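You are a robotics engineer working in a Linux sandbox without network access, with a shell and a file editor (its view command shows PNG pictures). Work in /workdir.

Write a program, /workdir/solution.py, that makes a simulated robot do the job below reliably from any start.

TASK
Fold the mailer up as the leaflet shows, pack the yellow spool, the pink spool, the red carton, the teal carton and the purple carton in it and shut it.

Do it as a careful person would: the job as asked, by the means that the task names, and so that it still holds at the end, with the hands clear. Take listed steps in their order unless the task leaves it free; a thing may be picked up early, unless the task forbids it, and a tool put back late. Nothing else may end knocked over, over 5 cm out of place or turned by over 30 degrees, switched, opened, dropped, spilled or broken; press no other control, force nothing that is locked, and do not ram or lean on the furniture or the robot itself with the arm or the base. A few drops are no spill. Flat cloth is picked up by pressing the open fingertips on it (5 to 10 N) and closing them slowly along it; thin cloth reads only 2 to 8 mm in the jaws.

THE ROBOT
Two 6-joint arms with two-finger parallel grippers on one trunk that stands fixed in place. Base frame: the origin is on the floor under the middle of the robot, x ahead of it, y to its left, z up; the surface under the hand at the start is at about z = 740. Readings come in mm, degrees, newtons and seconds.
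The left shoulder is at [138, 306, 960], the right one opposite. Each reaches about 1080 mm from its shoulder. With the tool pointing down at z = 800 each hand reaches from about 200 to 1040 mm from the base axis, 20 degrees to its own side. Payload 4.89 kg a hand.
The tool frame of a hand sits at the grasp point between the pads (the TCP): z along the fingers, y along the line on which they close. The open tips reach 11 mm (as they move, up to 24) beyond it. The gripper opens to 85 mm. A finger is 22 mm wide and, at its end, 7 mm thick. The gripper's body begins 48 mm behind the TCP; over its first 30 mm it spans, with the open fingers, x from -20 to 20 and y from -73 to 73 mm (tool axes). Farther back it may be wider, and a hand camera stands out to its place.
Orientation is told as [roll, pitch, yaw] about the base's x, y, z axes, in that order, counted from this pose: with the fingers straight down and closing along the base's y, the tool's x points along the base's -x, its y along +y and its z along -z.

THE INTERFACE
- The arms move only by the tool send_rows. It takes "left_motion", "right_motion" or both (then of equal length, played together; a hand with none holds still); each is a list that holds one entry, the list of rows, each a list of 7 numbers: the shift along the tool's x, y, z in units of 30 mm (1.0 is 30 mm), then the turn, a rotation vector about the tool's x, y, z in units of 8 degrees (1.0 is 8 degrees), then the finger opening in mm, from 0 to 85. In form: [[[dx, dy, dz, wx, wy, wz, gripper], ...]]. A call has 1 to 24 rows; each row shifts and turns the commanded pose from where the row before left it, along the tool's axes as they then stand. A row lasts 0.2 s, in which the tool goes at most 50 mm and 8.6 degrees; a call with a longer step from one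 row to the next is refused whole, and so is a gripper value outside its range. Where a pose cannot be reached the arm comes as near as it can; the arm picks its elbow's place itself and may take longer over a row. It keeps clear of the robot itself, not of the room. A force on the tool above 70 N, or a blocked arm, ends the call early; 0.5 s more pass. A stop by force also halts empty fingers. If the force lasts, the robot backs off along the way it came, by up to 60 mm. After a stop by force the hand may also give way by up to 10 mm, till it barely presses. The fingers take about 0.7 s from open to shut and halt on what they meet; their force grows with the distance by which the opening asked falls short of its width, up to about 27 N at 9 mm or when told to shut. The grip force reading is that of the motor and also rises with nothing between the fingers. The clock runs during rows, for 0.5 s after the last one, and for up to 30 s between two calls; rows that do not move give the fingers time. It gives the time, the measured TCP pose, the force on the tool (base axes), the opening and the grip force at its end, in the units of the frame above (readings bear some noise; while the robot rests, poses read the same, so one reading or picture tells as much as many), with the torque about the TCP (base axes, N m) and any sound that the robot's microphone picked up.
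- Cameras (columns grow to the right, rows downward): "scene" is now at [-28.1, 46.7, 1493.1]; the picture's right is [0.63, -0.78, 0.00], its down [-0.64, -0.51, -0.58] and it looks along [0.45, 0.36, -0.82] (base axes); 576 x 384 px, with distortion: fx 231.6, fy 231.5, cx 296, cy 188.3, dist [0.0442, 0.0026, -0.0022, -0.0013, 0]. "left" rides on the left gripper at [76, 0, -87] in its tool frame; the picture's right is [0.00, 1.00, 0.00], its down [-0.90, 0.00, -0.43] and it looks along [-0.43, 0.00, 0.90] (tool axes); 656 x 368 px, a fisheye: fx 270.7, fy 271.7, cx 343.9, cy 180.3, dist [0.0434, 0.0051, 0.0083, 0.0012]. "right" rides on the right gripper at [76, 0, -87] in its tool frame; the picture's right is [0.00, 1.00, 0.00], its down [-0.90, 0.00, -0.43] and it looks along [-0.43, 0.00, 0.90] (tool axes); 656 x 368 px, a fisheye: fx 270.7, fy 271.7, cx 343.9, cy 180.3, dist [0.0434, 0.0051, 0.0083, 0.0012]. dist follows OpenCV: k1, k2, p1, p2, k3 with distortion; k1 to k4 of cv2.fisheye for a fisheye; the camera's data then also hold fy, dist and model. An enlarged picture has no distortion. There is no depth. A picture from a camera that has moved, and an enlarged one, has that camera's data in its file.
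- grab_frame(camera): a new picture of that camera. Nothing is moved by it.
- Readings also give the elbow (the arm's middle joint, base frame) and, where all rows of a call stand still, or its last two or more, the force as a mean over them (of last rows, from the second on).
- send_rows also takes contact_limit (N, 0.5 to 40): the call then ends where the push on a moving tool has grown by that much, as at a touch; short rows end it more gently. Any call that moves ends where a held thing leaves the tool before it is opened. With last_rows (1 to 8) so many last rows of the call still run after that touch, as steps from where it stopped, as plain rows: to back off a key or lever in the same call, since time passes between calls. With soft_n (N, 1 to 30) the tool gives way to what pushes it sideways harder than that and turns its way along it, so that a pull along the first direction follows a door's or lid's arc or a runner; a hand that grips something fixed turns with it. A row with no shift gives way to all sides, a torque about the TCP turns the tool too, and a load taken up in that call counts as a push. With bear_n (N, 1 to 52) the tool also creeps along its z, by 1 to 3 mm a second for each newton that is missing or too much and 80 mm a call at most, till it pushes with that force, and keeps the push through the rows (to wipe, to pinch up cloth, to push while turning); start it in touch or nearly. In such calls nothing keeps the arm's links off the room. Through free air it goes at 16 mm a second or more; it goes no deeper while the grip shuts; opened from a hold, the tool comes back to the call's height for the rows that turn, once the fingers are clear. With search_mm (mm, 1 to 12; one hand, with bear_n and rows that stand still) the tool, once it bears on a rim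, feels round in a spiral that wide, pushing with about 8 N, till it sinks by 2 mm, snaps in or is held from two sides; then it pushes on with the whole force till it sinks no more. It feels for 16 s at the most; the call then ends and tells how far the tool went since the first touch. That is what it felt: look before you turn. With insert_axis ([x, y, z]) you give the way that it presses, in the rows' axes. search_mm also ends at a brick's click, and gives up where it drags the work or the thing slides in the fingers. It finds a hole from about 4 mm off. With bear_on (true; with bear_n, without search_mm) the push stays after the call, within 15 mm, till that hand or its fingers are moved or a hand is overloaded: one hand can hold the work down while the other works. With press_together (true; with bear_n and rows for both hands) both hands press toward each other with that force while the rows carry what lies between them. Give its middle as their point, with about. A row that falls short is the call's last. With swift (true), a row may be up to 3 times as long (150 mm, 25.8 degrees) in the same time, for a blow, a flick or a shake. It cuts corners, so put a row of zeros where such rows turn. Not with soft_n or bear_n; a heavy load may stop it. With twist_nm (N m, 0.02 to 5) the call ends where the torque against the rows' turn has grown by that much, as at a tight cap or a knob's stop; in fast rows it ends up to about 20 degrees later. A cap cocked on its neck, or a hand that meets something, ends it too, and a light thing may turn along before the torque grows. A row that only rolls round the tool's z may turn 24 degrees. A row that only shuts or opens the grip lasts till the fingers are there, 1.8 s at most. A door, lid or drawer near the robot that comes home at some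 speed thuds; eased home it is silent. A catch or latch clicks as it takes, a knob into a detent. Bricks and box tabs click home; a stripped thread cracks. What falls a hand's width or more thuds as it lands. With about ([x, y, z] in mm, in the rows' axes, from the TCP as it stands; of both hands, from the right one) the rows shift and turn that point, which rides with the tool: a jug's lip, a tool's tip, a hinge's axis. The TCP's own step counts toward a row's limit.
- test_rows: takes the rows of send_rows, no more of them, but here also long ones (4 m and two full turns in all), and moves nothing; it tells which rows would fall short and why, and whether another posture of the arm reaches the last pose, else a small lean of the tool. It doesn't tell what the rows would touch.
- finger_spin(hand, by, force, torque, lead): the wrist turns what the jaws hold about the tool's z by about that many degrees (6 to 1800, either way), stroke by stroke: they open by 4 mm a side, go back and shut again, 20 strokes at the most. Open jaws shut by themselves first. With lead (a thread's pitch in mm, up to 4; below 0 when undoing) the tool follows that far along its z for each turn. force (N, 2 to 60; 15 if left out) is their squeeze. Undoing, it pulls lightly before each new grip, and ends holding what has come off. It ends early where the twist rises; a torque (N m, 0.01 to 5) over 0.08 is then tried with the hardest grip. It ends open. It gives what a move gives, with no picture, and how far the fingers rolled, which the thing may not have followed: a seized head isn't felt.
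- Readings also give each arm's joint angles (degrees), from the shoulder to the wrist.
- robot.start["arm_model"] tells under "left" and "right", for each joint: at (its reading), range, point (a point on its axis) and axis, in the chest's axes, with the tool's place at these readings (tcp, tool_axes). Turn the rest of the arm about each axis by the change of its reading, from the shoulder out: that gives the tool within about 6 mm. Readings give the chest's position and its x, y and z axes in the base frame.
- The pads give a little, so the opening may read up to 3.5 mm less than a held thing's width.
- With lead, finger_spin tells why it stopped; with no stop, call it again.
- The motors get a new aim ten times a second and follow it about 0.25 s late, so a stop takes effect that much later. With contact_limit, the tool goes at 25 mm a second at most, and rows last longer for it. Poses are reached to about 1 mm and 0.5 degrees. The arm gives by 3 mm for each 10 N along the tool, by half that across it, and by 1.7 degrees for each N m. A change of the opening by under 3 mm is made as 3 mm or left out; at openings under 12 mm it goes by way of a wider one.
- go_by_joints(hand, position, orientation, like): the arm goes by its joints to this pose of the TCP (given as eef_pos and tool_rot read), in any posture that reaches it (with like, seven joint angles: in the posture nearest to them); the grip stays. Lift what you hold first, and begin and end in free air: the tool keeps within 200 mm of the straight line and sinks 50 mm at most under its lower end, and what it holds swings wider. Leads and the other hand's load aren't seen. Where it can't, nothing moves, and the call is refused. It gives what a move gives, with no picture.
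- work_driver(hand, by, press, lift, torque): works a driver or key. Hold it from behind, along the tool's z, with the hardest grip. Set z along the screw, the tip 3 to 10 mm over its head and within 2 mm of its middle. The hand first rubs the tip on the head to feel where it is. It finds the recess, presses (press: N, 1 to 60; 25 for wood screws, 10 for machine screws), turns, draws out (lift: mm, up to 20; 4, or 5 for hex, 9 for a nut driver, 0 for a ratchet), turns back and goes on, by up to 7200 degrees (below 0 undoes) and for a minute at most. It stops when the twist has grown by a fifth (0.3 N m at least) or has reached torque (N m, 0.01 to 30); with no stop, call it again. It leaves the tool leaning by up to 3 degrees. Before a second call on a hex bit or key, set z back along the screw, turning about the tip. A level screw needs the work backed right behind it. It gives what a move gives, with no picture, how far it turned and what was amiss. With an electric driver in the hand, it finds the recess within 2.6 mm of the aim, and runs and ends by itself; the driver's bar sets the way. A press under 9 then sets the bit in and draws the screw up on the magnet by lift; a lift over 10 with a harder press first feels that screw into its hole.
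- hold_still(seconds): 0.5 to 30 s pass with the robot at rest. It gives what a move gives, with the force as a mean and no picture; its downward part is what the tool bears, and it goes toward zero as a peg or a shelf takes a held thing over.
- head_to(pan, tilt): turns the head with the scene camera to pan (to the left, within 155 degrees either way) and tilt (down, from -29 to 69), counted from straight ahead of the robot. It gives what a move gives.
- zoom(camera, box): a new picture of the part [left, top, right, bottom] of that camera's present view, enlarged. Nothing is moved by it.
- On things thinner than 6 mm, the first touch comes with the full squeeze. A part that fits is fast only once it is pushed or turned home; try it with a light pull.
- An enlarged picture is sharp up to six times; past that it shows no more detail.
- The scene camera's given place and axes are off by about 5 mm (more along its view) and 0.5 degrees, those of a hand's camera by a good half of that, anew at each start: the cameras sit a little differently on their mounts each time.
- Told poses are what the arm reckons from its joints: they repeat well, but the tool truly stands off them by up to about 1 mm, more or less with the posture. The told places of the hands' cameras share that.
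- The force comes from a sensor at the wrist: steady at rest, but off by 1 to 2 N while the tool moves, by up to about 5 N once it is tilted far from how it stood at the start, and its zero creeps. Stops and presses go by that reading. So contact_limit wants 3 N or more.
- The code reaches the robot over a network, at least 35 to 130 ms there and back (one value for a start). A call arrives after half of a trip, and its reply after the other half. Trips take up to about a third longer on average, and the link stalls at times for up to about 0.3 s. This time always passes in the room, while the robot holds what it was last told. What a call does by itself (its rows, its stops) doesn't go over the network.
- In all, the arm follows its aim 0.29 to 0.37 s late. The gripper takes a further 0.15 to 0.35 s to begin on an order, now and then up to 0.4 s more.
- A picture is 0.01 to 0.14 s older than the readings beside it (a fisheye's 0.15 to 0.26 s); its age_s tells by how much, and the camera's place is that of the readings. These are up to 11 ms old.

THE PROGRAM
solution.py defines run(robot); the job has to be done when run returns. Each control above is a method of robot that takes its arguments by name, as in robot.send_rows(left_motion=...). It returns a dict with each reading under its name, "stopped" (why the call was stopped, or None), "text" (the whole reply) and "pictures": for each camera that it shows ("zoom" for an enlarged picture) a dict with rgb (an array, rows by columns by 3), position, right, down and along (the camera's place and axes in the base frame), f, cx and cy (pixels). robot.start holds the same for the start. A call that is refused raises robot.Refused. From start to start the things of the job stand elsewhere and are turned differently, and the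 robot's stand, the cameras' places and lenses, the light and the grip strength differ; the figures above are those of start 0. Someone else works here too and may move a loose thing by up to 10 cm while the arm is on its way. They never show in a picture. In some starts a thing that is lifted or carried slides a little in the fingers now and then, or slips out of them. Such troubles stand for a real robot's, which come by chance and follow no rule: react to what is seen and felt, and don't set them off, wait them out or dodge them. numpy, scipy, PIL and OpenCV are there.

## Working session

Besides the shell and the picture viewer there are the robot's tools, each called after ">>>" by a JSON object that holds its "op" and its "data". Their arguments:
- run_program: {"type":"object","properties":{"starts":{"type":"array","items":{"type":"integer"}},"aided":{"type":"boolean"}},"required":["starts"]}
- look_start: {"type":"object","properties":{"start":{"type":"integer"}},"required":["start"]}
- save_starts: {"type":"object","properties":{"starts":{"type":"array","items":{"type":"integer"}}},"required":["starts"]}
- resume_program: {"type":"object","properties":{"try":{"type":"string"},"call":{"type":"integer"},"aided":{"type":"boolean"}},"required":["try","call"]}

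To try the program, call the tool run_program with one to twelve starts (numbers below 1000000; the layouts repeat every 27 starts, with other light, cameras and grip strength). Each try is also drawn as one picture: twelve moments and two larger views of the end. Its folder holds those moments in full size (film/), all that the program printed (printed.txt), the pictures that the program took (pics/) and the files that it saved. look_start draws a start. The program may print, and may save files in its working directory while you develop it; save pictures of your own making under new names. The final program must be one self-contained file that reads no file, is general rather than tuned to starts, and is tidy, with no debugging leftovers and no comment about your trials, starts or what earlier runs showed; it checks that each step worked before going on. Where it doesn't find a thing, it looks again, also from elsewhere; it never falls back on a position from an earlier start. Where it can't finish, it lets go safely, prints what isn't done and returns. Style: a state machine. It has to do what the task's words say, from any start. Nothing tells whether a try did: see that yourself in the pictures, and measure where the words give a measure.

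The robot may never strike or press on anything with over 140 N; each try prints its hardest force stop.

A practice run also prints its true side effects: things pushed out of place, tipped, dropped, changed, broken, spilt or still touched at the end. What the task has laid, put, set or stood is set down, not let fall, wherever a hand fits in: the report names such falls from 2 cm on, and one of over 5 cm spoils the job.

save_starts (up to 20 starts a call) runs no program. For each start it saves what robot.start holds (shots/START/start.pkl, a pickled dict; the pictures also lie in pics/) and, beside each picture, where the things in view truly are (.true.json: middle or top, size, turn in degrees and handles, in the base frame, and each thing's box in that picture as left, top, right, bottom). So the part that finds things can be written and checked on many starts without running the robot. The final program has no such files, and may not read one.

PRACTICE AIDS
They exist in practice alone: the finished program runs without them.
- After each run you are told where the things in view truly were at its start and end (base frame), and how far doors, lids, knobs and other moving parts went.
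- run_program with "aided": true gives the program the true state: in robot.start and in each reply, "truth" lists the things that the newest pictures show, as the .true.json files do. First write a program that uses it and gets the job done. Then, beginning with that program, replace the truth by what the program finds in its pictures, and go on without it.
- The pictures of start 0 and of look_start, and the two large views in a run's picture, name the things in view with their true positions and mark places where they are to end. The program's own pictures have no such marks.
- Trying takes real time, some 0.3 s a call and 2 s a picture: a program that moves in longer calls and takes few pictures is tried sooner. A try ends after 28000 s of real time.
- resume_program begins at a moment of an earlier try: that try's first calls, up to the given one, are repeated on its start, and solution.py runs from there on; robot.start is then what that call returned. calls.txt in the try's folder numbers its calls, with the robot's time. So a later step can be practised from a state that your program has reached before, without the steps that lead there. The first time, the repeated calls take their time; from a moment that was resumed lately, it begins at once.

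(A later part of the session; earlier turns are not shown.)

```bash
cd /workdir/dev; for f in lib1 prim prim2 lid e11 front e8 e12 e21 e23 e24; do echo "#### $f"; cat $f.py; done
```

```text
#### lib1
import numpy as np, cv2, math, pickle, json
from scipy.spatial.transform import Rotation as Rot
np.set_printoptions(suppress=True,linewidth=200,precision=1)
R0=np.diag([-1.,1,-1])
def rpy(r=0,p=0,y=0): return Rot.from_euler('xyz',[r,p,y],degrees=True).as_matrix()@R0
def to_rpy(R): return Rot.from_matrix(R@R0).as_euler('xyz',degrees=True)
def rz(a): return Rot.from_euler('z',a,degrees=True).as_matrix()
def tool(cam,lean=0,toward=0):
    "camera side points to azimuth cam; the body leans by lean toward azimuth toward"
    t=np.radians(toward)
    return Rot.from_rotvec(np.radians(lean)*np.array([-np.sin(t),np.cos(t),0])).as_matrix()@rpy(0,0,cam-180)
TIP=np.array([0,0,23.8])
H=('left','right')
class Bot:
    "poses are in the blank's frame, z=0 on the table"
    def __init__(s,robot,o=None,yaw=None):
        s.r=robot; s.last=robot.start; s.T={}; s.note(robot.start)
        s.p={h:np.array(robot.start[h+'_eef_pos'],float) for h in H}
        s.R={h:rpy(*robot.start[h+'_tool_rot']) for h in H}
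        s.g={h:float(np.clip(robot.start[h+'_gripper_width'],0,85)) for h in H}
        if o is None: o,yaw=s.T['mailer']['centre'],s.T['mailer']['yaw']
        s.frame(o,yaw)
    def frame(s,o,yaw): s.o=np.array([o[0],o[1],740.]); s.M=rz(yaw); s.yaw=yaw
    def reframe(s): s.frame(s.T['mailer']['centre'],s.T['mailer']['yaw'])
    def note(s,L):
        snd=[l for l in L.get('text','').split('\n') if any(w in l for w in('click','sound','thud','heard','crack','snap'))]
        if snd: print('SOUND',snd,[k for k in L if not k.startswith(('left','right'))])
        s.last=L; s.fresh=[t['name'] for t in L.get('truth',[])]
        for t in L.get('truth',[]): s.T[t['name']]=t
    def sync(s,h):
        s.p[h]=np.array(s.last[h+'_eef_pos'],float); s.R[h]=rpy(*s.last[h+'_tool_rot'])
    def ori(s,h): return s.M.T@s.R[h]
    def at(s,h,pt=TIP): return s.M.T@(s.p[h]+s.R[h]@pt-s.o)
    def meas(s,h,pt=TIP): return s.M.T@(np.array(s.last[h+'_eef_pos'])+rpy(*s.last[h+'_tool_rot'])@pt-s.o)
    def F(s,h): return s.M.T@np.array(s.last[h+'_ft_force'])
    def rows(s,h,way,pt,step,rstep):
        p,R,g=s.p[h],s.R[h],s.g[h]; rows=[]
        for w in way:
            w=list(w)+[None]*(3-len(w))
            R1=R if w[1] is None else s.M@w[1]; q0=p+R@pt
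            q1=q0 if w[0] is None else s.o+s.M@np.array(w[0],float); g=g if w[2] is None else w[2]
            rv=Rot.from_matrix(R.T@R1).as_rotvec()
            n=max(1,math.ceil(np.linalg.norm(q1-q0)/step-1e-6),math.ceil(np.degrees(np.linalg.norm(rv))/rstep-1e-6))
            for i in range(1,n+1):
                Rn=R@Rot.from_rotvec(rv/n).as_matrix(); pn=q0+(q1-q0)*i/n-Rn@pt
                rows.append([float(x) for x in(*(R.T@(pn-p)/30),*(np.degrees(rv)/n/8),g)]); p,R=pn,Rn
        return rows,p,R,g
    def move(s,left=None,right=None,pt=TIP,step=40,rstep=8,hold=0,quiet=False,tag='',**kw):
        plan={h:s.rows(h,w,np.array(pt[h] if isinstance(pt,dict) else pt,float),step,rstep) for h,w in(('left',left),('right',right)) if w}
        n=max(len(v[0]) for v in plan.values())+hold
        for v in plan.values(): v[0].extend([[0,0,0,0,0,0,v[3]]]*(n-len(v[0])))
        for i in range(0,n,24):
            s.note(s.r.send_rows(**{h+'_motion':[v[0][i:i+24]] for h,v in plan.items()},**kw))
            if s.last['stopped']: break
        for h,v in plan.items():
            s.p[h],s.R[h],s.g[h]=v[1:]
            q=np.array(pt[h] if isinstance(pt,dict) else pt,float)
            if not quiet: print(f"{tag} {s.last['time_s']}s {h[0]} cmd{s.at(h,q)} got{s.meas(h,q)} F{s.F(h)} w{s.last[h+'_gripper_width']}",s.extra())
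            if s.last['stopped'] or 'bear_n' in kw or 'soft_n' in kw: s.sync(h)
            if h+' hand out of reach' in s.last['text']: print('SHORT',[l for l in s.last['text'].split('\n') if 'out of reach' in l]); s.sync(h)
        return s.last
    def extra(s):
        return " | ".join(l[:160] for l in s.last['text'].split('\n') if not l.startswith(('time_s','left_','right_','chest','head pan','left joints','right joints')))
    def go(s,h,p=None,R=None,g=None,**kw): return s.move(**{h:[(p,R,g)]},**kw)
    def path(s,h,way,**kw): return s.move(**{h:way},**kw)
    def look(s,cam='scene',box=None):
        L=s.r.zoom(camera=cam,box=box) if box else s.r.grab_frame(camera=cam)
        keep=s.last; s.note(L); s.last=keep; return L
    def see(s,w=130,p=(0,0,20)):
        c=s.last.get('pictures',{}).get('scene') or getattr(s,'sc',None) or s.look()['pictures']['scene']; s.sc=c
        q=s.o+s.M@np.array(p,float)-c['position']; u=c['cx']+c['f']*(q@c['right'])/(q@c['along']); v=c['cy']+c['f']*(q@c['down'])/(q@c['along'])
        return s.look('scene',[int(u-w/2),int(v-w/3),int(u+w/2),int(v+w/3)])
    def state(s,tag=''):
        m=s.T['mailer']; ab=lambda n:''.join(w[0] for w in n.split()[1:]) if n!='mailer lid' else 'lid'
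        print('   >>',tag,'mailer',s.M.T@(np.array(m['centre'])-s.o),'yaw',round(m['yaw']-s.yaw,1),'tilt',m['tilt'],' '.join(f"{ab(n)}={s.T[n]['now']:.0f}" for n in sorted(s.fresh) if 'now' in s.T[n] and n.startswith('mailer')))
#### prim
def V(*a): return np.array(a,float)
Z=V(0,0,1)
def az(u): return math.degrees(math.atan2(u[1],u[0]))
def dirv(a): return V(math.cos(math.radians(a)),math.sin(math.radians(a)),0)
sin=lambda a:math.sin(math.radians(a)); cos=lambda a:math.cos(math.radians(a)); tan=lambda a:math.tan(math.radians(a))
def tipz(g): return -33.1+math.sqrt(57.2**2-(g/2-5.5)**2)
BH,BO=[0,7,10,38,45,90],[6.5,6.5,12,12,30,60]
def touch(L,a,z):
    "distance from the hinge of the shut fingers' middle when their back touches a flap at angle a"
    cx,cz=L*cos(a)+1.5*sin(a),1.5+L*sin(a)-1.5*cos(a)
    x=[cx+np.interp(cz-z,BH,BO)]
    x+=[(z+h-1.5)/tan(a)+1.5/sin(a)+o for h,o in zip(BH,BO) if z+h<cz]
    return max(x)
def wait(b,t): b.note(b.r.hold_still(seconds=t))
def lift(b,h,hinge,u,L,R,force=10,a1=38,z0=-2.,g=0):
    P=lambda r,a:hinge+u*(6.5+g/2+r*cos(a))+Z*(z0+r*sin(a)+tipz(g)-23.8)
    b.path(h,[(P(L+8,0)+Z*70,R,g),(P(L+6,0)+Z*10,),(P(L+4,0)+Z*3,),(P(L+4,0),)],hold=1,quiet=True,step=30)
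    r=L-force/3.5
    while r>L-12:
        b.go(h,P(r,0),hold=1,quiet=True,step=3); f=b.F(h)@u
        if f>force*.85: break
        r-=max(.8,min(2.5,(force-f)/2.7))
    b.path(h,[(P(r,a),) for a in np.linspace(0,a1,9)[1:]],hold=1,tag=f'load {r-L:.1f} {f:.1f} lifted'); b.state()
def fold(b,h,hinge,u,L,top,t=4,rest=14):
    def C(a,dx=0):
        z=max(1,L*sin(a)-14) if a<90 else max(6,(L-13)*sin(a)+1.5-1.5*cos(a))
        return hinge+u*(touch(L,a,z)+dx)+Z*z
    p=b.at(h)
    b.path(h,[(p+u*7,),(hinge+u*(L+15)+Z*12,),(hinge+u*(L+15)+Z,)]+[(C(a,-.7),) for a in np.linspace(rest,top,int((top-rest)/8))],step=12,hold=1,tag='folded'); b.state()
    wait(b,t)
    b.path(h,[(C(a)+Z*8,) for a in (top-20,top-40,top-60)]+[(C(top-60)+Z*50,)],step=15,quiet=True)
def hold(b,h,p,R,depth=7,z=70):
    b.path(h,[(V(*p,z),R,0),(V(*p,8),)],quiet=True); b.go(h,V(*p,3-depth),step=4,hold=1,tag='hold')
def up(b,h,z=80):
    p=b.meas(h); b.path(h,[(V(p[0],p[1],12+max(p[2],0)),),(V(p[0],p[1],z),)],quiet=True)
def ear(b,h,sx,sy,top=145,t=3,r=40,z=20):
    e=V(104*sx,68.2*sy,z)
    def P(a):
        d=V(-sx*sin(a),sy*cos(a),0); n=V(sx*cos(a),sy*sin(a),0); R=b.ori(h)
        return e+d*r+n*(1.5+11*abs(n@R[:,0])+12*abs(n@R[:,1]))
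    b.path(h,[(P(-25)+Z*55,),(P(-25),)]+[(P(a),) for a in np.linspace(-10,top,13)],step=25,hold=1,tag=f'ear{sx},{sy}'); b.state()
    wait(b,t); b.path(h,[(P(top-15)+Z*10,),(P(top-35)+Z*30,),(P(top-35)+Z*55,)],quiet=True,step=20); b.state('released')
#### prim2
def hold(b,h,p,R,force=30,toward=None,z=70):
    "press the shut fingers on the card with a force that leans a little against the work"
    low=min((R@V(x,y,0))[2] for x in(-9,9) for y in(-6,6)); P=V(*p,3-low)
    F=V(0,0,-force)+(0 if toward is None else toward*force*.15); a=R[:,2]
    b.path(h,[(V(*p,z),R,0),(P+Z*6,)],quiet=True); b.path(h,[(P,),(P+.17*F+.15*a*(a@F),)],step=4,hold=1,tag='hold')
def chain(parts):
    "points of the outer face of a chain of (length, crease angle)"
    p,a,out=V(0,1.5),0,[]
    for L,t in parts:
        a+=t; d=V(cos(a),sin(a)); out.append(p+V(d[1],-d[0])*1.5+np.linspace(0,L,int(L)+1)[:,None]*d); p=p+L*d
    return np.concatenate(out)
def behind(parts,below=16,zmin=.5):
    "(out, up) of the shut fingers' tip when they touch the chain's outer face"
    c=chain(parts); z=max(zmin,c[-1-int(below),1] if parts and sum(t for _,t in parts)>90 else c[-1,1]-below)
    c=c[c[:,1]>=z-.01]; return (c[:,0]+np.interp(c[:,1]-z,BH,BO)).max(),z
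def ear(b,h,sx,sy,top=150,t=3,r=40,z=24,a0=-62):
    e=V(101.5*sx,68.2*sy,z)
    def P(a):
        d=V(-sx*sin(a),sy*cos(a),0); n=V(sx*cos(a),sy*sin(a),0); R=b.ori(h)
        return e+d*r+n*(1.5+11*abs(n@R[:,0])+12*abs(n@R[:,1]))
    b.path(h,[(P(a0)+Z*50,),(P(a0),)]+[(P(a),) for a in np.linspace(a0+15,top,13)],step=25,hold=1,tag=f'ear{sx},{sy}'); b.state()
    wait(b,t); b.path(h,[(P(a),) for a in(top-20,top-40,top-60,top-78)]+[(P(top-78)+Z*50,)],quiet=True,step=20); b.state('released')
#### lid
XH,XO=[0,38,42,62,66,104,108],[11,11,13,13,20,20,54]
def lidtip(bw,l,lean,s):
    "tip (y,z) of shut fingers leaning back that touch the lid's outer face with their narrow side"
    c=chain([(48,bw),(134,l)])[49:]; n,t=V(cos(lean),-sin(lean)),V(sin(lean),cos(lean))
    th=bw+l
    t0=c[int(s)]@t if th>90-lean else c[-1]@t-(134-s)
    c=c[int(s):] if th>90-lean else c[c@t>=t0]
    q=n*(c@n+np.interp(c@t-t0,XH,XO)).max()+t*t0
    return V(0,71.5+q[0],q[1])
#### e11
def run(robot):
    b=Bot(robot)
    b.move(left=[((-65,0,120),tool(-90,15,180),0)],right=[((160,0,120),tool(-90),0)],quiet=True)
    hg,u=V(101.5,0,0),V(1,0,0)
    hold(b,'left',(-55,0),tool(-90,15,180),25,u)
    lift(b,'right',hg,u,48.2,tool(-90)); fold(b,'right',hg,u,48.2,165); up(b,'left'); b.see(); b.state(); b.reframe()
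    b.move(left=[((-160,0,80),tool(-90),0)],right=[((55,0,80),tool(-90,15,0),0)],quiet=True)
    hold(b,'right',(45,0),tool(-90,15,0),25,-u)
    lift(b,'left',-hg,-u,48.2,tool(-90)); fold(b,'left',-hg,-u,48.2,165); b.see(); b.state()
    ear(b,'left',-1,-1); ear(b,'left',-1,1); b.see()
    up(b,'right'); b.reframe()
    b.move(left=[((-55,0,80),tool(-90,15,180),0)],right=[((130,-100,80),tool(-90),0)],quiet=True)
    hold(b,'left',(-45,0),tool(-90,15,180),15)
    ear(b,'right',1,-1); ear(b,'right',1,1); up(b,'left')
    b.move(left=[((-150,0,180),tool(-90),0)],right=[((200,0,180),tool(-90),0)],quiet=True); b.see(); b.state()
#### front
def front(b,h,o,x=25):
    hg,u,L=V(x,-71.5,0),V(0,-1,0),100.5
    lift(b,h,V(x,-121,0),u,51,tool(0),force=14,a1=52); wait(b,1.5); b.state()
    p=b.at(h)
    b.path(h,[(p+u*12,),(hg+u*(L+13)+Z*25,),(hg+u*(L+13)+Z*.5,)],step=15,hold=1,quiet=True)
    def C(a,c):
        x,z=behind([(48,a),(7,c*.6),(45.5,c*.4)]); return hg+u*x+Z*z
    def D(a,c):
        x,z=chain([(48,a),(7,c*.7),(45.5,c*.3)])[-18]; return hg+u*x+Z*(z+6.5*abs(tan(a+c))+1.5)
    b.path(h,[(C(*ac),) for ac in[(0,20),(0,35),(0,48),(10,52),(20,52),(30,50)]]+[(C(a,48),tool(0,(a-30)/4,0)) for a in(40,50,60,70,80,88)],step=15,hold=1,tag='up'); b.state()
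    for cs in((60,75,90),(100,110)):
        b.path(h,[(D(88,c),) for c in cs],step=8,hold=1,tag=f'roll{cs}'); b.state()
    b.see()
    b.path(o,[(V(5,25,30),),(V(-50,30,100),tool(150,25,140)),(V(-65,-30,100),tool(180,18,180),40),(V(-60,-61,75),)],hold=2,tag='over'); b.state()
    b.look(o)
    b.go(o,V(-60,-61,42),step=6,hold=1,tag='on'); b.state()
    b.go(o,V(-60,-59,28),None,32,step=4,hold=1,tag='down'); b.state(); b.look(o)
    b.go(o,V(-60,-61,14),None,26,step=4,hold=1,tag='down'); b.state(); b.look(o)
    b.go(h,b.at(h)+V(30,0,70),quiet=True)
    b.go(o,V(-60,-67,14),None,14,hold=2,tag='near'); b.state()
    b.go(o,V(-60,-68,14),None,3,hold=4,tag='pinch'); b.state(); b.look(o)
    b.go(o,None,None,30,hold=2,tag='open'); b.state()
    b.go(o,V(-60,-68,120),hold=1); b.state()
#### e8
def run(robot):
    b=Bot(robot,(428,31),-87); b.look(); b.reframe(); b.state()
    Rh=tool(120,28,110)
    b.move(left=[((0,20,150),tool(190),0),((0,20,100),Rh,0)],right=[((25,-180,150),tool(0),0)],quiet=True)
    hold(b,'left',(10,20),Rh,38,V(0,-1,0))
    front(b,'right','left'); b.see(); b.state()
#### e12
def run(robot):
    b=Bot(robot,(430,31),-87); b.look(); b.reframe(); b.g['left']=0
    b.move(left=[((-150,0,150),tool(-90),0),((-40,200,120),tool(-90,15,180),0)],right=[((20,-63,130),),((160,0,130),tool(-90)),((160,200,120),)],quiet=True)
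    hg,u=V(96.8,200,0),V(1,0,0)
    hold(b,'left',(-45,200),tool(-90,15,180),25,u)
    lift(b,'right',hg,u,41.2,tool(-90)); fold(b,'right',hg,u,41.2,165); up(b,'left'); b.see(150,(0,120,20)); b.state()
    b.move(left=[((-150,200,80),tool(-90),0)],right=[((45,200,80),tool(-90,15,0),0)],quiet=True)
    hold(b,'right',(40,200),tool(-90,15,0),25,-u); hg=V(-96.8,200,0)
    lift(b,'left',hg,-u,41.2,tool(-90)); fold(b,'left',hg,-u,41.2,165); up(b,'right'); b.see(150,(0,120,20)); b.state()
    Rh=tool(-110,25,-110)
    b.move(left=[((-100,150,110),),((0,160,90),Rh,0)],right=[((120,260,110),),((0,310,90),tool(0),0)],quiet=True)
    hg,u=V(0,252.6,0),V(0,1,0)
    hold(b,'left',(0,160),Rh,32,u)
    lift(b,'right',hg,u,40.4,tool(0),force=14); fold(b,'right',hg,u,40.4,165); up(b,'left'); b.see(150,(0,120,20)); b.state()
#### e21
def run(robot):
    b=Bot(robot,(432,31),-87); b.look(); b.reframe(); b.g['left']=b.g['right']=0; b.state()
    b.move(left=[((-40,200,80),tool(-90,15,180))],right=[((160,200,80),tool(-90))],quiet=True)
    hg,u=V(96.8,200,0),V(1,0,0); L=41.2
    hold(b,'left',(-40,200),tool(-90,15,180),35,u)
    P=lambda r,a:hg+u*(6.5+r*cos(a))+Z*(r*sin(a)-5)
    b.path('right',[(P(L+8,10)+Z*30,),(P(L+6,10),),(P(L-4,10),)]+[(P(L-4,a),) for a in(15,20,25,30,35,40,45)],hold=1,step=10,quiet=True)
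    fold(b,'right',hg,u,L,165); up(b,'left'); b.look(); b.reframe()
    Rh=tool(-110,25,-110)
    b.move(left=[((-40,160,110),),((0,160,90),Rh,0)],right=[((120,260,110),),((0,310,90),tool(0),0)],quiet=True)
    hg,u=V(0,252.6,0),V(0,1,0)
    hold(b,'left',(0,160),Rh,35,u)
    lift(b,'right',hg,u,40.4,tool(0),force=12,a1=42); fold(b,'right',hg,u,40.4,88,1); up(b,'left'); b.look(); b.state(); b.reframe()
    b.move(left=[((-40,100,120),),((-55,0,100),tool(-90,15,180),0)],right=[((60,200,120),),((90,90,100),tool(-90))],quiet=True)
    hold(b,'left',(-50,0),tool(-90,15,180),15); ear(b,'right',1,1,163,a0=55); up(b,'left')
    b.move(left=[((-90,90,100),tool(-90),0)],right=[((55,0,100),tool(-90,15,0))],quiet=True)
    hold(b,'right',(50,0),tool(-90,15,0),15); ear(b,'left',-1,1,163,a0=55); up(b,'right'); b.look(); b.state(); b.reframe()
    Rh=tool(-90,25,180)
    b.move(left=[((-60,0,120),),((-93,-71,90),Rh,0)],right=[((60,220,120),),((40,252,100),tool(0),72)],quiet=True)
    b.go('left',(-93,-71,60),quiet=True); b.go('left',(-91.5,-71,46.5),step=5,hold=1,tag='hold')
    b.go('right',(40,252.5,10),hold=1,quiet=True); b.go('right',None,None,0,hold=4,tag='grip'); b.state()
    def A(a):
        r=a*.45; return (V(40,71.5,1.5)+V(0,cos(a),sin(a))*182+V(0,-sin(r),cos(r))*8.5,tool(0,r,-90))
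    for aa in((5,10,15,20,30,40),(50,60,70,80,88,94)):
        b.path('right',[A(a) for a in aa],hold=1,tag='lid',step=25); b.state()
    wait(b,3)
    b.path('right',[A(a) for a in(80,70,60,50,45)],step=25,quiet=True); b.go('right',None,None,50,hold=2,quiet=True); b.state()
    b.path('right',[(b.at('right')-b.ori('right')[:,2]*45,),((35,200,215),tool(0),0),((35,255,200),tool(90))],hold=1); b.see(200,(0,120,50)); b.state()
#### e23
def run(robot):
    b=Bot(robot,(433,31),-87); b.look(); b.reframe(); b.g['left']=b.g['right']=0; b.state()
    b.p['left']=b.p['left']-Z*4.8
    Rb=tool(180,22,200); E=V(0,0,23.8)
    p=b.meas('left'); b.path('left',[(p+Z*15,),((-94,-70,72),Rb)],quiet=True)
    b.go('left',(-93,-68.5,49.5),step=5,hold=1,tag='hold'); b.state()
    X=V(-20,0,0); A=lambda bw,l,s:(X+lidtip(bw,l,0,s),tool(90))
    b.path('right',[((-20,260,200),),((-20,260,55),)],hold=1,quiet=True)
    for seg in([(28,0,98),(35,0,98),(45,0,96),(55,0,93),(65,3,88),(75,6,82),(83,8,76),(90,8,70),(90,18,65),(90,28,62),(90,36,58),(90,43,55)],[(90,50,55),(90,57,55),(90,64,55)]):
        b.path('right',[A(*x) for x in seg],step=15,hold=1,tag=str(seg[-1])); b.state()
    b.see(150,(0,0,50)); b.state()
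    p=b.meas('left'); b.path('left',[(p+V(-1,0,3),),(p+V(-10,-5,8),),((-110,-125,80),)],hold=1,step=8); b.state()
    b.path('right',[A(90,l,55) for l in(69,)],step=15,hold=1); b.state(); b.see(150,(0,0,50)); b.state()
    def B(l,th,d):
        return X+V(0,71.5-133*sin(l)-d*cos(th)-1.5*sin(th),49.5+133*cos(l)-d*sin(th)+1.5*cos(th))
    Rb=tool(180,30,-90); ys=np.sign((Rb@V(0,1,0))[1]); E=V(0,6.5*ys,23.8)
    b.path('left',[(V(-60,-115,100),Rb),(V(-20,-100,100),),(B(68,15,35),)],pt=E,hold=1,step=25); b.state()
    for th,d in((30,34),(45,32),(60,30),(72,28.5),(85,27)):
        b.go('left',B(68,th,d),pt=E,step=6,hold=1,tag=f'th{th}'); b.state(); print(b.F('right'),b.meas('right'))
    b.see(150,(0,0,50)); b.state()
    for l,th,d in((72,88,27),(75,90,25)):
        b.move(left=[(B(l,th,d),)],right=[A(90,l+3,55)],pt={'left':E,'right':TIP},step=4,hold=1); b.state()
        if b.F('right')[2]>25: return
    b.move(left=[(b.at('left',E)+V(0,-10,0),)],right=[A(90,82,55)],pt={'left':E,'right':TIP},step=4,hold=1); b.state(); b.look('left'); b.state()
    b.go('left',(-30,-130,90),quiet=True)
    for l in(88,96):
        b.path('right',[A(90,l,55)],step=4,hold=1); b.state()
        if b.F('right')[2]>25: break
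    p=b.at('right'); b.go('right',p+Z*15,step=5,hold=2); b.state()
    b.path('right',[((0,-45,75),),((0,-45,47),)],step=8,hold=2); b.state()
    b.go('right',(0,-45,70),step=5,hold=2); b.state()
    b.go('right',V(150,0,200),hold=2); b.see(150,(0,0,50)); b.state(); wait(b,30); b.see(150,(0,0,50)); b.state(); b.look('left')
#### e24
def run(robot):
    b=Bot(robot); print(b.T['mailer'])
    Ra,Rb=tool(-110,10,-150),tool(-20)
    pa,pb=V(-20,-50,0),V(20,230,0); c=V(0,90,0)
    b.move(left=[(pa+Z*120,Ra,0)],right=[(pb+Z*200,Rb,0)],quiet=True)
    b.move(left=[(pa+Z*8,)],right=[(pb+Z*8,)],quiet=True)
    b.move(left=[(pa-Z*0,)],right=[(pb-Z*1,)],hold=1,step=4)
    a=15
    b.move(left=[(c+rz(t)@(pa-c),) for t in np.linspace(0,a,6)],right=[(c+rz(t)@(pb-c)-Z,) for t in np.linspace(0,a,6)],hold=1,step=15)
    b.move(left=[(b.at('left')+Z*40,)],right=[(b.at('right')+V(150,0,80),)],quiet=True); b.look(); b.state('turned'); b.reframe()
    b.path('left',[((0,40,40),),((0,40,8),)],quiet=True); b.go('left',(0,40,0),step=4,hold=1); b.go('left',(30,60,0),step=15,hold=1); b.go('left',(-60,0,90),tool(-90,15,180),quiet=True); b.look(); b.state('slid'); b.reframe()
    b.go('right',(160,0,120),tool(-90),quiet=True)
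    hg,u=V(101.5,0,0),V(1,0,0)
    hold(b,'left',(-55,0),tool(-90,15,180),35,u)
    lift(b,'right',hg,u,48.2,tool(-90),a1=42); fold(b,'right',hg,u,48.2,150); up(b,'left'); b.see(); b.state('rest')
```

```bash
cd /workdir/dev; for f in util.py lay.py cat mk pr t5.py t6.py t3.py; do echo "#### $f"; cat $f; done; ls ../shots/0 ../shots/0/pics; ls ../runs | tail -5; ls ../runs/043_start14
```

```text
#### util.py
import json,pickle,numpy as np,cv2
def loadpic(f):
    c=json.load(open(f[:-4]+'.json')); c['rgb']=cv2.imread(f)[:,:,::-1].copy(); return c
FAR={f'{h}_{k}':v for h,s in(('left',1),('right',-1)) for k,v in(('eef_pos',[0,s*1000,900]),('tool_rot',[0,0,0]),('gripper_width',0))}
def handview(f,h,err,g=0):
    import S
    c=loadpic(f); A=np.array([c['right'],c['down'],c['along']])
    k=np.array([[0,1,0],[-.9027,0,-.4304],[-.4304,0,.9027]]); R=A.T@k
    u,_,vt=np.linalg.svd(R); R=u@vt
    rd=dict(FAR); rd[h+'_eef_pos']=np.array(c['position'])-R@[76,0,-87]; rd[h+'_tool_rot']=S.Rotation.from_matrix(R@np.diag([-1,1,-1.])).as_euler('xyz',degrees=True); rd[h+'_gripper_width']=g
    return S.View(c,h,R,rd,err)
def startviews(k):
    import S
    s=pickle.load(open(f'/workdir/shots/{k}/start.pkl','rb')); err={c:np.zeros(6) for c in('scene','left','right')}
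    sc=s['pictures']['scene']; out={'scene':S.View(sc,'scene',np.array([sc[a] for a in('right','down','along')]).T,s,err)}
    for h in S.HANDS: out[h]=S.View(s['pictures'][h],h,S.from_rpy(s[h+'_tool_rot']),s,err)
    return out,s
def survey(k):
    import S,os
    from lay import layout
    f=f'/workdir/dev/cache/{k}.pkl'
    if os.path.exists(f): return pickle.load(open(f,'rb'))
    vs,s=startviews(k); v=vs['scene']; T=layout(k); m=T['mailer']; p=S.vec(*m['centre'][:2],m['yaw'])
    p0=S.find_blank(v); v.errors['scene'][:3]=v.mount.T@[*(p-p0)[:2],0]
    for w in vs.values(): w.balance(S.Frame(p).point(S.grid(range(-260,260,10),range(-170,330,10))))
    room=S.Room(*S.find_bench(v,p)); items={n:S.vec(*T[n]['centre'][:2],T[n]['yaw']) for n in S.ITEMS}
    known=S.blank_mask(p)
    for n in items: known|=S.distance_map(S.item_mask(n,items[n]))<10
    room.add_obstacles(list(vs.values()),known)
    os.makedirs('/workdir/dev/cache',exist_ok=True); pickle.dump((room,p,items),open(f,'wb')); return room,p,items
#### lay.py
import json,glob,numpy as np
def layout(k):
    T={}
    for f in glob.glob(f'/workdir/shots/{k}/pics/*.true.json'):
        for t in json.load(open(f))['things']: T[t['name']]=t
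    return T
if __name__=='__main__':
  for k in range(27):
    T=layout(k); m=T['mailer']; o=np.array(m['centre'][:2]); a=np.radians(m['yaw']); M=np.array([[np.cos(a),-np.sin(a)],[np.sin(a),np.cos(a)]])
    W=lambda x,y:(o+M@[x,y]).round().astype(int); Bf=lambda p:(M.T@(np.array(p[:2])-o)).round().astype(int)
    l=T.get('leaflet')
    print(k,o.astype(int),int(m['yaw']),'front',W(0,-172),'flap',W(0,293),'leaf',l and (Bf(l['centre']),int(l['yaw']-m['yaw'])),*[Bf(T[n]['centre']) if n in T else None for n in('yellow spool','pink spool','red carton','teal carton','purple carton')])
#### cat
#!/bin/bash
cd /workdir/src; cat [a-y]_*.py > ../dev/S.py
#### mk
#!/bin/bash
cd /workdir; cat dev/lib1.py "$@" > solution.py; date +%T
#### pr
#!/bin/bash
# print the head of the last run's output that the tool reply leaves out
cd /workdir; f=$(ls -d runs/* | tail -1)/printed.txt; n=$(wc -c < $f); [ $n -gt 2900 ] && head -c $((n-2800)) $f; echo; date +%T
#### t5.py
from S import *
from util import *
import time
np.set_printoptions(suppress=True,precision=0,linewidth=200)
ims=[]
for k in range(27):
    room,p,items=survey(k); t=time.time(); P,e=work_places(room,p); w=P[0]; _,mi=work_ease(room,P[:1])
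    print(k,p,'bench',room.bench.origin[:2],room.depth,'->',w,e[0].round(),e.max().round(),(e>10).sum(),{a:int(b[0]) for a,b in mi.items()},round(time.time()-t,1))
    im=np.zeros(MAP.shape[:2]+(3,),np.uint8); im[room.top]=90; im[room.low==0]=(0,0,255); im[room.tall==0]=(255,255,255); im[blank_mask(p)]=(60,120,180); im[blank_mask(w)]+=np.uint8([0,70,0])
    for n in items: im[item_mask(n,items[n])]=(255,200,0)
    im=np.ascontiguousarray(im.transpose(1,0,2)[::-1,::-1][:, 20:400]); cv2.putText(im,str(k),(5,20),0,.7,(0,255,255),2); ims.append(cv2.resize(im,None,fx=.75,fy=.75))
ims.append(ims[0]*0); cv2.imwrite('m.png',np.vstack([np.hstack(ims[i:i+7]) for i in range(0,28,7)]))
#### t6.py
from S import *
from util import *
np.set_printoptions(suppress=True,precision=0,linewidth=220)
def detail(room,w):
    F=lambda m:Frame(w,m); out=[]
    for part in POSTURES:
        for m in(1,-1):
            f=F(m); s=[]
            for i,pair in enumerate(POSTURES[part]):
                arms=[]
                for h,(tip,ax) in zip((f.left,f.right),pair):
                    A=f.tool(ax); q,sp,b=arm_balls(h,f.point(tip)-A@TIP,A,0); arms.append(b)
                    for n,v in(('reach',sp-8),(f'joint{np.minimum(q-JOINT_RANGE[:,0],JOINT_RANGE[:,1]-q).argmin()+1}',joint_room(q)*2-6),('room',room.clearance(b))):
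                        if v<15: s.append(f'{i}{h[0]}:{n}{v:.0f}')
                g=ball_gap(arms[0][17:-7],arms[1][17:-7])+10
                if g<15: s.append(f'{i}gap{g:.0f}')
            out.append(f'{part}{m:+d}[{" ".join(s)}]')
    print(w,*out,'spots',room.inset(Frame(w).point(FINGER_SPOTS)).min().round())
for k,w in((7,(592,5,-106)),(7,(555,-20,-100)),(14,(455,10,-87)),(10,(621,28,-140)),(10,(590,0,-130)),(4,(680,-30,-130)),(23,(720,-50,-130)),(23,(690,-80,-110)),(0,(470,300,-90)),(0,(470,220,-90)),(18,(520,220,-90))):
    print(k,end=' '); detail(survey(k)[0],vec(*w))
#### t3.py
from S import *
from util import *
from lay import layout
import time
np.set_printoptions(suppress=True,precision=0,linewidth=200)
ims=[]
for k in range(27):
    t=time.time(); vs,s=startviews(k); v=vs['scene']; T=layout(k); m=T['mailer']
    p=find_blank(v)
    if p is None: print(k,'NONE'); continue
    b,d=find_bench(v,p); L=b.local(MAP); allowed=(L[...,0]<10)&(L[...,1]>-10)&(L[...,1]<d)&(L[...,0]>-1200)
    out=[]
    for n in ITEMS:
        q,f=find_item(v,n,allowed); e='-' if q is None else f"{np.linalg.norm(q[:2]-T[n]['centre'][:2]):.0f}"+('' if 'spool' in n else f"/{(q[2]-T[n]['yaw']+90)%180-90:.0f}")
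        out.append(f'{e}({f:.2f})')
    print(k,p-[*m['centre'][:2],m['yaw']],'bench',b.origin[:2],round(azimuth(b.axes[:,0]),1),d,*out,round(time.time()-t,1))
../shots/0:
pics
start.pkl

../shots/0/pics:
000_left.json
000_left.png
000_left.true.json
000_right.json
000_right.png
000_right.true.json
000_scene.json
000_scene.png
000_scene.true.json
044_start34
044_start41
044_start7
045_start41
045_start7
calls.txt
film
film.png
pics
printed.txt
solution.py
```

```bash
cd /workdir/dev; ./cat; python3 lay.py; python3 t5.py; cat ../runs/043_start14/printed.txt | tail -70 | cut -c1-220
```

```text
0 [454 372] -82 front [284 348] flap [744 413] leaf None [-230   33] [-331   17] [ 139 -181] [227 126] [287   0]
1 [646 -77] -149 front [557  70] flap [ 797 -328] leaf None [-249  -49] [-199 -136] [267 -49] [213  33] [321 126]
2 [673  45] -137 front [556 171] flap [ 873 -169] leaf None [-247  -61] [-302   86] [ 381 -140] [239 -68] [197 164]
3 [724   4] -153 front [646 157] flap [ 857 -257] leaf None [-196 -178] [-326  -83] [224 253] [238 -52] [201 105]
4 [756   4] -139 front [643 134] flap [ 948 -217] leaf None [-238 -110] [-200    8] [ 227 -110] [298  27] [238 170]
5 [427 375] -94 front [255 387] flap [719 355] leaf None [-316  -20] [-258 -151] [246 -48] [261  44] [193 278]
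6 [627  62] -165 front [582 228] flap [ 703 -221] leaf None [-238 -252] [-253  -67] [251 217] [ 34 343] [238  54]
7 [592   5] -106 front [427  52] flap [874 -76] leaf (array([-414,  164]), 20) [-264   26] [-328  -67] [260 -67] [304  92] [245 211]
8 [399 426] -93 front [227 435] flap [692 411] leaf (array([-406,  281]), 0) [-255  -96] [-220    3] [304  46] [339 171] [167 268]
9 [722 -98] -112 front [563 -34] flap [ 994 -208] leaf None [-220  -76] [-368  -80] [ 204 -246] [ 304 -193] [  79 -236]
10 [621  28] -140 front [510 160] flap [ 809 -196] leaf None [-220  -40] [-185  165] [215  86] [227 -26] [190 310]
11 [720  13] -117 front [567  91] flap [ 981 -120] leaf None [-210   -2] [-211   86] [ 228 -258] [ 155 -224] [278 -95]
12 [587 353] -54 front [448 252] flap [824 525] leaf None [-243   78] [-269  -71] [ 236 -182] [ 136 -291] [284   5]
13 [704  -7] -134 front [580 112] flap [ 915 -211] leaf None [-377   -1] [-288  -69] [ 196 -183] [233 -89] [337 -70]
14 [426  31] -87 front [254  22] flap [719  46] leaf (array([-303,  366]), -5) [-236  133] [-204 -106] [267  14] [334 -78] [354 104]
15 [675  67] 17 front [725 -97] flap [589 347] leaf None [205 130] [248  58] [-239  -33] [-132 -243] [-298  -58]
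16 [688 102] -168 front [652 270] flap [ 749 -185] leaf None [-184 -190] [-222  -91] [235 373] [276  -2] [150 327]
17 [683 115] -144 front [582 254] flap [ 855 -122] leaf None [-290   -4] [-246 -166] [202 159] [268  39] [361 250]
18 [459 306] -86 front [287 294] flap [751 326] leaf None [-347  -60] [-313   66] [305  -9] [203 -44] [217 145]
19 [623 449] 107 front [787 499] flap [343 363] leaf None [334 209] [268 148] [-341   89] [-118  345] [-226   85]
20 [681 124] -132 front [553 239] flap [899 -72] leaf None [-236  -67] [-274  119] [261   5] [ 339 -142] [209 131]
21 [694 -53] -128 front [558  53] flap [ 925 -233] leaf None [-200  114] [-268  -53] [ 168 -186] [313 -36] [225 -21]
22 [635 385] 61 front [785 302] flap [379 527] leaf None [142 375] [205 166] [-225  176] [-276  -86] [-314   98]
23 [776  58] -159 front [714 219] flap [ 881 -216] leaf None [-263 -107] [-125 -163] [300 159] [267  17] [215 144]
24 [759  49] -148 front [668 195] flap [ 914 -199] leaf None [-312  -92] [-231 -162] [256 -72] [185 296] [233  70]
25 [563 372] -108 front [399 425] flap [842 281] leaf None [-207 -167] [-208 -304] [ 255 -165] [256   5] [309  90]
26 [ 693 -156] 151 front [776  -6] flap [ 551 -412] leaf None [ -17 -375] [  81 -296] [ 258 -142] [211 139] [252  22]
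0 [454. 372. -82.] bench [246. -41.] 646 -> [520. 169. -70.] 26.0 29.0 78 {'front': -1, 'lid': -1} 1.6
1 [ 646.  -77. -149.] bench [ 163. -258.] 650 -> [ 625. -103.  -50.] 37.0 50.0 86 {'front': 1, 'lid': -1} 1.5
2 [ 673.   45. -137.] bench [ 184. -107.] 628 -> [574. -19. -70.] 42.0 57.0 234 {'front': 1, 'lid': -1} 1.5
3 [ 724.    4. -153.] bench [ 227. -144.] 620 -> [598. -68. -60.] 43.0 56.0 114 {'front': 1, 'lid': -1} 1.6
4 [ 756.    4. -139.] bench [ 250. -185.] 644 -> [ 621. -109.  -50.] 38.0 48.0 47 {'front': 1, 'lid': -1} 1.5
5 [427. 375. -94.] bench [251. -39.] 644 -> [ 564.  248. -140.] 28.0 28.0 70 {'front': -1, 'lid': 1} 1.3
6 [ 627.   62. -165.] bench [ 181. -108.] 632 -> [588.  -2. -70.] 38.0 61.0 255 {'front': 1, 'lid': -1} 1.5
7 [ 592.    5. -106.] bench [ 347. -483.] 642 -> [ 548.    3. -150.] 22.0 22.0 18 {'front': -1, 'lid': 1} 1.1
8 [399. 426. -93.] bench [257. -39.] 634 -> [507. 151. -70.] 27.0 27.0 64 {'front': -1, 'lid': -1} 1.1
9 [ 722.  -98. -112.] bench [ 222. -212.] 636 -> [ 625. -135.  -50.] 39.0 48.0 65 {'front': 1, 'lid': -1} 1.2
10 [ 621.   28. -140.] bench [ 179. -188.] 630 -> [603. -60. -60.] 42.0 57.0 175 {'front': 1, 'lid': -1} 1.0
11 [ 720.   13. -117.] bench [ 213. -141.] 638 -> [603. -54. -60.] 42.0 55.0 144 {'front': 1, 'lid': -1} 1.1
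12 [587. 353. -54.] bench [316. -91.] 634 -> [ 540.  228. -140.] 30.0 30.0 59 {'front': -1, 'lid': 1} 0.9
13 [ 704.   -7. -134.] bench [ 217. -146.] 638 -> [606. -54. -50.] 35.0 52.0 126 {'front': 1, 'lid': -1} 1.1
14 [426.  31. -87.] bench [ 254. -490.] 642 -> [ 464.  -50. -150.] 38.0 38.0 85 {'front': -1, 'lid': 1} 1.1
15 [675.  67.  17.] bench [ 177. -113.] 642 -> [580. -37. -50.] 51.0 59.0 286 {'front': 1, 'lid': -1} 1.1
16 [ 688.  102. -168.] bench [ 184. -111.] 628 -> [591.  -1. -70.] 36.0 62.0 235 {'front': 1, 'lid': -1} 1.3
17 [ 683.  115. -144.] bench [ 175. -105.] 644 -> [ 525.  -86. -110.] 35.0 53.0 263 {'front': 1, 'lid': 1} 1.1
18 [459. 306. -86.] bench [310. -94.] 642 -> [ 578.  224. -130.] 36.0 36.0 136 {'front': -1, 'lid': 1} 1.1
19 [623. 449. 107.] bench [245. -42.] 652 -> [ 559.  244. -140.] 28.0 29.0 85 {'front': -1, 'lid': 1} 1.2
20 [ 681.  124. -132.] bench [200. -92.] 648 -> [ 567.  -49. -110.] 34.0 61.0 240 {'front': -1, 'lid': 1} 1.1
21 [ 694.  -53. -128.] bench [ 168. -188.] 648 -> [ 554. -129. -110.] 34.0 56.0 195 {'front': 1, 'lid': 1} 1.3
22 [635. 385.  61.] bench [253. -44.] 646 -> [ 563.  246. -140.] 28.0 28.0 75 {'front': -1, 'lid': 1} 1.0
23 [ 776.   58. -159.] bench [ 316. -197.] 630 -> [ 637. -139.  -50.] 18.0 18.0 4 {'front': 1, 'lid': -1} 1.2
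24 [ 759.   49. -148.] bench [ 227. -124.] 652 -> [618. -38. -60.] 37.0 57.0 127 {'front': 1, 'lid': -1} 1.1
25 [ 563.  372. -108.] bench [262. -88.] 632 -> [ 551.  228. -140.] 31.0 33.0 132 {'front': -1, 'lid': 1} 1.1
26 [ 693. -156.  151.] bench [ 181. -185.] 640 -> [ 548. -138. -110.] 33.0 51.0 164 {'front': 1, 'lid': 1} 1.1
   >>  mailer [0. 0. 2.] yaw 0.0 tilt 0 bw=40 fw=90 iw=85 lbe=95 ls=90 lid=0 lf=50 rlw=93 wt=94
hold 346.6s l cmd[-93.  -68.5  49.5] got[-92.5 -69.5  53. ] F[-0.3 -1.9 12.5] w0.0 
   >>  mailer [0. 0. 2.] yaw 0.0 tilt 0 bw=40 fw=89 iw=85 lbe=95 ls=90 lid=0 lf=50 rlw=93 wt=94
(90, 43, 55) 354.2s r cmd[-20.   46.1  90.7] got[-20.6  46.4  92.3] F[0.3 1.3 3.4] w0.0 
   >>  mailer [0. 0. 1.] yaw 0.0 tilt 0 bw=91 fw=89 iw=85 lbe=95 llw=93 ls=90 lid=40 lf=50 wt=94
(90, 64, 55) 355.8s r cmd[-20.   33.7  75. ] got[-20.6  34.3  76.1] F[-0.2  0.7  1.8] w0.0 
   >>  mailer [0. 0. 2.] yaw 0.0 tilt 0 bw=91 fw=89 iw=85 lbe=95 llw=93 ls=90 lid=62 lf=50 wt=94
   >>  mailer [0. 0. 2.] yaw 0.0 tilt 0 bw=91 fw=89 iw=85 lbe=95 llw=93 ls=90 lid=61 lf=50 wt=94
 358.9s l cmd[-110. -125.   80.] got[-109.8 -126.3   79.7] F[0.4 0.4 0.2] w0.0 
   >>  mailer [-0.1 -1.   1. ] yaw 0.0 tilt 0 bw=91 iw=85 lbe=95 llw=93 ls=90 lid=61 lf=50 rbe=94 wt=94
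 360.1s r cmd[-20.   31.7  70.6] got[-21.   32.6  71.8] F[0.  0.5 2.5] w0.0 
   >>  mailer [-0.1 -1.   1. ] yaw 0.0 tilt 0 bw=91 iw=85 lbe=95 llw=93 ls=90 lid=66 lf=50 rbe=94 wt=94
   >>  mailer [-0.1 -1.   1. ] yaw 0.0 tilt 0 bw=91 iw=85 lbe=95 llw=93 ls=90 lid=66 lf=50 rbe=94 wt=94
 362.5s l cmd[-20.  -86.   91.7] got[-19.6 -86.9  90.4] F[-1.   0.6 -0.2] w0.0 
   >>  mailer [-0.1 -1.   1. ] yaw 0.0 tilt 0 bw=91 fw=89 iw=85 lbe=95 llw=93 ls=90 lid=66 lf=50 wt=94
th30 363.9s l cmd[-20.  -82.   83.6] got[-19.4 -83.   82.6] F[-1.4  0.3 -0.1] w0.0 
   >>  mailer [-0.1 -1.   1. ] yaw 0.0 tilt 0 bw=91 fw=89 iw=85 lbe=95 llw=93 ls=90 lid=67 lf=55 wt=94
[-0.3  0.4  1.4] [-20.6  32.8  71.2]
th45 365.2s l cmd[-20.  -75.5  77.8] got[-19.5 -76.3  76.8] F[-1.6 -0.3  0.1] w0.0 
   >>  mailer [0. 0. 1.] yaw 0.0 tilt 0 bw=90 fw=89 iw=85 lbe=95 llw=93 ls=90 lid=67 lf=67 wt=94
[-0.   1.4  1. ] [-20.6  33.   71.2]
th60 366.5s l cmd[-20.  -68.1  74.1] got[-19.6 -69.8  73.3] F[-1.6 -2.2  0.2] w0.0 
   >>  mailer [0. 0. 1.] yaw 0.0 tilt 0 bw=90 fw=89 iw=85 lbe=95 llw=93 ls=90 lid=68 lf=78 wt=94
[-0.4  2.6  2.1] [-20.6  33.1  71.5]
th72 367.8s l cmd[-20.  -62.   72.7] got[-19.4 -64.2  71.8] F[-1.2 -2.3 -0.4] w0.0 
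   >>  mailer [0. 0. 1.] yaw 0.0 tilt 0 bw=89 fw=89 iw=85 lbe=95 llw=93 ls=90 lid=68 lf=87 wt=94
[0.2 3.1 2.5] [-20.8  33.3  72. ]
th85 369.1s l cmd[-20.  -55.7  72.6] got[-19.4 -58.   71.8] F[-2.2 -3.2 -0.6] w0.0 
   >>  mailer [0. 0. 1.] yaw 0.0 tilt 0 bw=89 fw=89 iw=85 lbe=95 llw=93 ls=90 lid=67 lf=97 wt=94
[0.3 4.6 3.8] [-20.8  33.8  72.9]
   >>  mailer [0. 0. 1.] yaw 0.0 tilt 0 bw=89 fw=89 iw=85 lbe=95 llw=93 ls=90 lid=67 lf=98 wt=94
 370.8s l cmd[-20.  -57.4  63.7] got[-19.7 -59.6  62.5] F[-1.5 -3.8 -1.5] w0.0 
 370.8s r cmd[-20.   29.8  65.2] got[-21.   32.1  68.2] F[-0.3  4.8  5.4] w0.0 
   >>  mailer [0. 0. 1.] yaw 0.0 tilt 0 bw=89 fw=89 iw=85 lbe=95 llw=93 ls=90 lid=73 lf=97 wt=94
 372.1s l cmd[-20.  -58.5  58.9] got[-19.8 -60.4  56.7] F[-1.1 -3.3 -1.4] w0.0 
 372.1s r cmd[-20.   29.   62.4] got[-20.9  31.4  65.6] F[-0.2  4.4  6.3] w0.0 
   >>  mailer [0. 0. 1.] yaw 0.0 tilt 0 bw=89 fw=89 iw=85 lbe=95 llw=93 ls=90 lid=75 lf=97 wt=94
 373.6s l cmd[-20.  -68.5  58.9] got[-19.6 -69.3  58. ] F[-1.6  0.9 -0.9] w0.0 
 373.6s r cmd[-20.   28.2  58.6] got[-20.6  29.2  60.4] F[-0.2  1.7  4. ] w0.0 
   >>  mailer [-0.1 -1.   1. ] yaw 0.0 tilt 0 bw=89 fw=89 iw=85 lbe=95 llw=93 ls=90 lid=81 lf=95 wt=94
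   >>  mailer [-0.1 -1.   1. ] yaw 0.0 tilt 0 bw=89 fw=89 iw=85 lbe=95 llw=93 ls=90 lid=81 lf=95 rbe=94 wt=94
 376.2s r cmd[-20.   27.6  52.9] got[-20.7  27.8  53.7] F[-0.3 -0.2  3.3] w0.0 
   >>  mailer [-0.1 -2.   1. ] yaw 0.0 tilt 0 bw=87 fw=89 iw=85 lbe=89 llw=92 ls=90 lid=90 lf=89 rbe=89 wt=94
 377.6s r cmd[-20.   27.6  45.2] got[-20.9  27.9  48.9] F[ 0.9 -2.2  8.6] w0.0 
   >>  mailer [-0.1 -2.   1. ] yaw 0.0 tilt 0 bw=88 fw=89 iw=85 lbe=89 llw=92 ls=90 lid=95 lf=84 rbe=89 wt=94
 379.3s r cmd[-20.   27.6  60.2] got[-20.6  28.6  60.4] F[ 0.   0.1 -0.3] w0.0 
   >>  mailer [-0.1 -1.   1. ] yaw 0.0 tilt 0 bw=88 fw=89 iw=85 lbe=89 llw=92 ls=90 lid=95 lf=84 rbe=89 wt=94
 383.2s r cmd[ -0. -45.  47.] got[ -0.9 -44.5  47.4] F[-0.1  0.5 -0.1] w0.0 
   >>  mailer [-0.1 -1.   1. ] yaw 0.0 tilt 0 bw=88 fw=89 iw=85 llw=92 ls=90 lid=95 lf=84 rlw=92 rs=90 wt=94
 385.4s r cmd[ -0. -45.  70.] got[ -0.8 -45.2  70.1] F[-0.3 -0.1 -0.6] w0.0 
   >>  mailer [-0.1 -1.   1. ] yaw 0.0 tilt 0 bw=88 fw=89 iw=85 llw=92 ls=90 lid=95 lf=84 rlw=92 rs=90 wt=94
 387.7s r cmd[150.   0. 200.] got[149.8   0.  200.1] F[-0.2  0.  -0.1] w0.0 
   >>  mailer [-0.1 -1.   1. ] yaw 0.0 tilt 0 fw=89 iw=85 llw=92 ls=90 lid=95 lf=84 rbe=89 rlw=92 rs=90 wt=94
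   >>  mailer [-0.1 -1.   1. ] yaw 0.0 tilt 0 fw=89 iw=85 llw=92 ls=90 lid=95 lf=84 rbe=89 rlw=92 rs=90 wt=94
```

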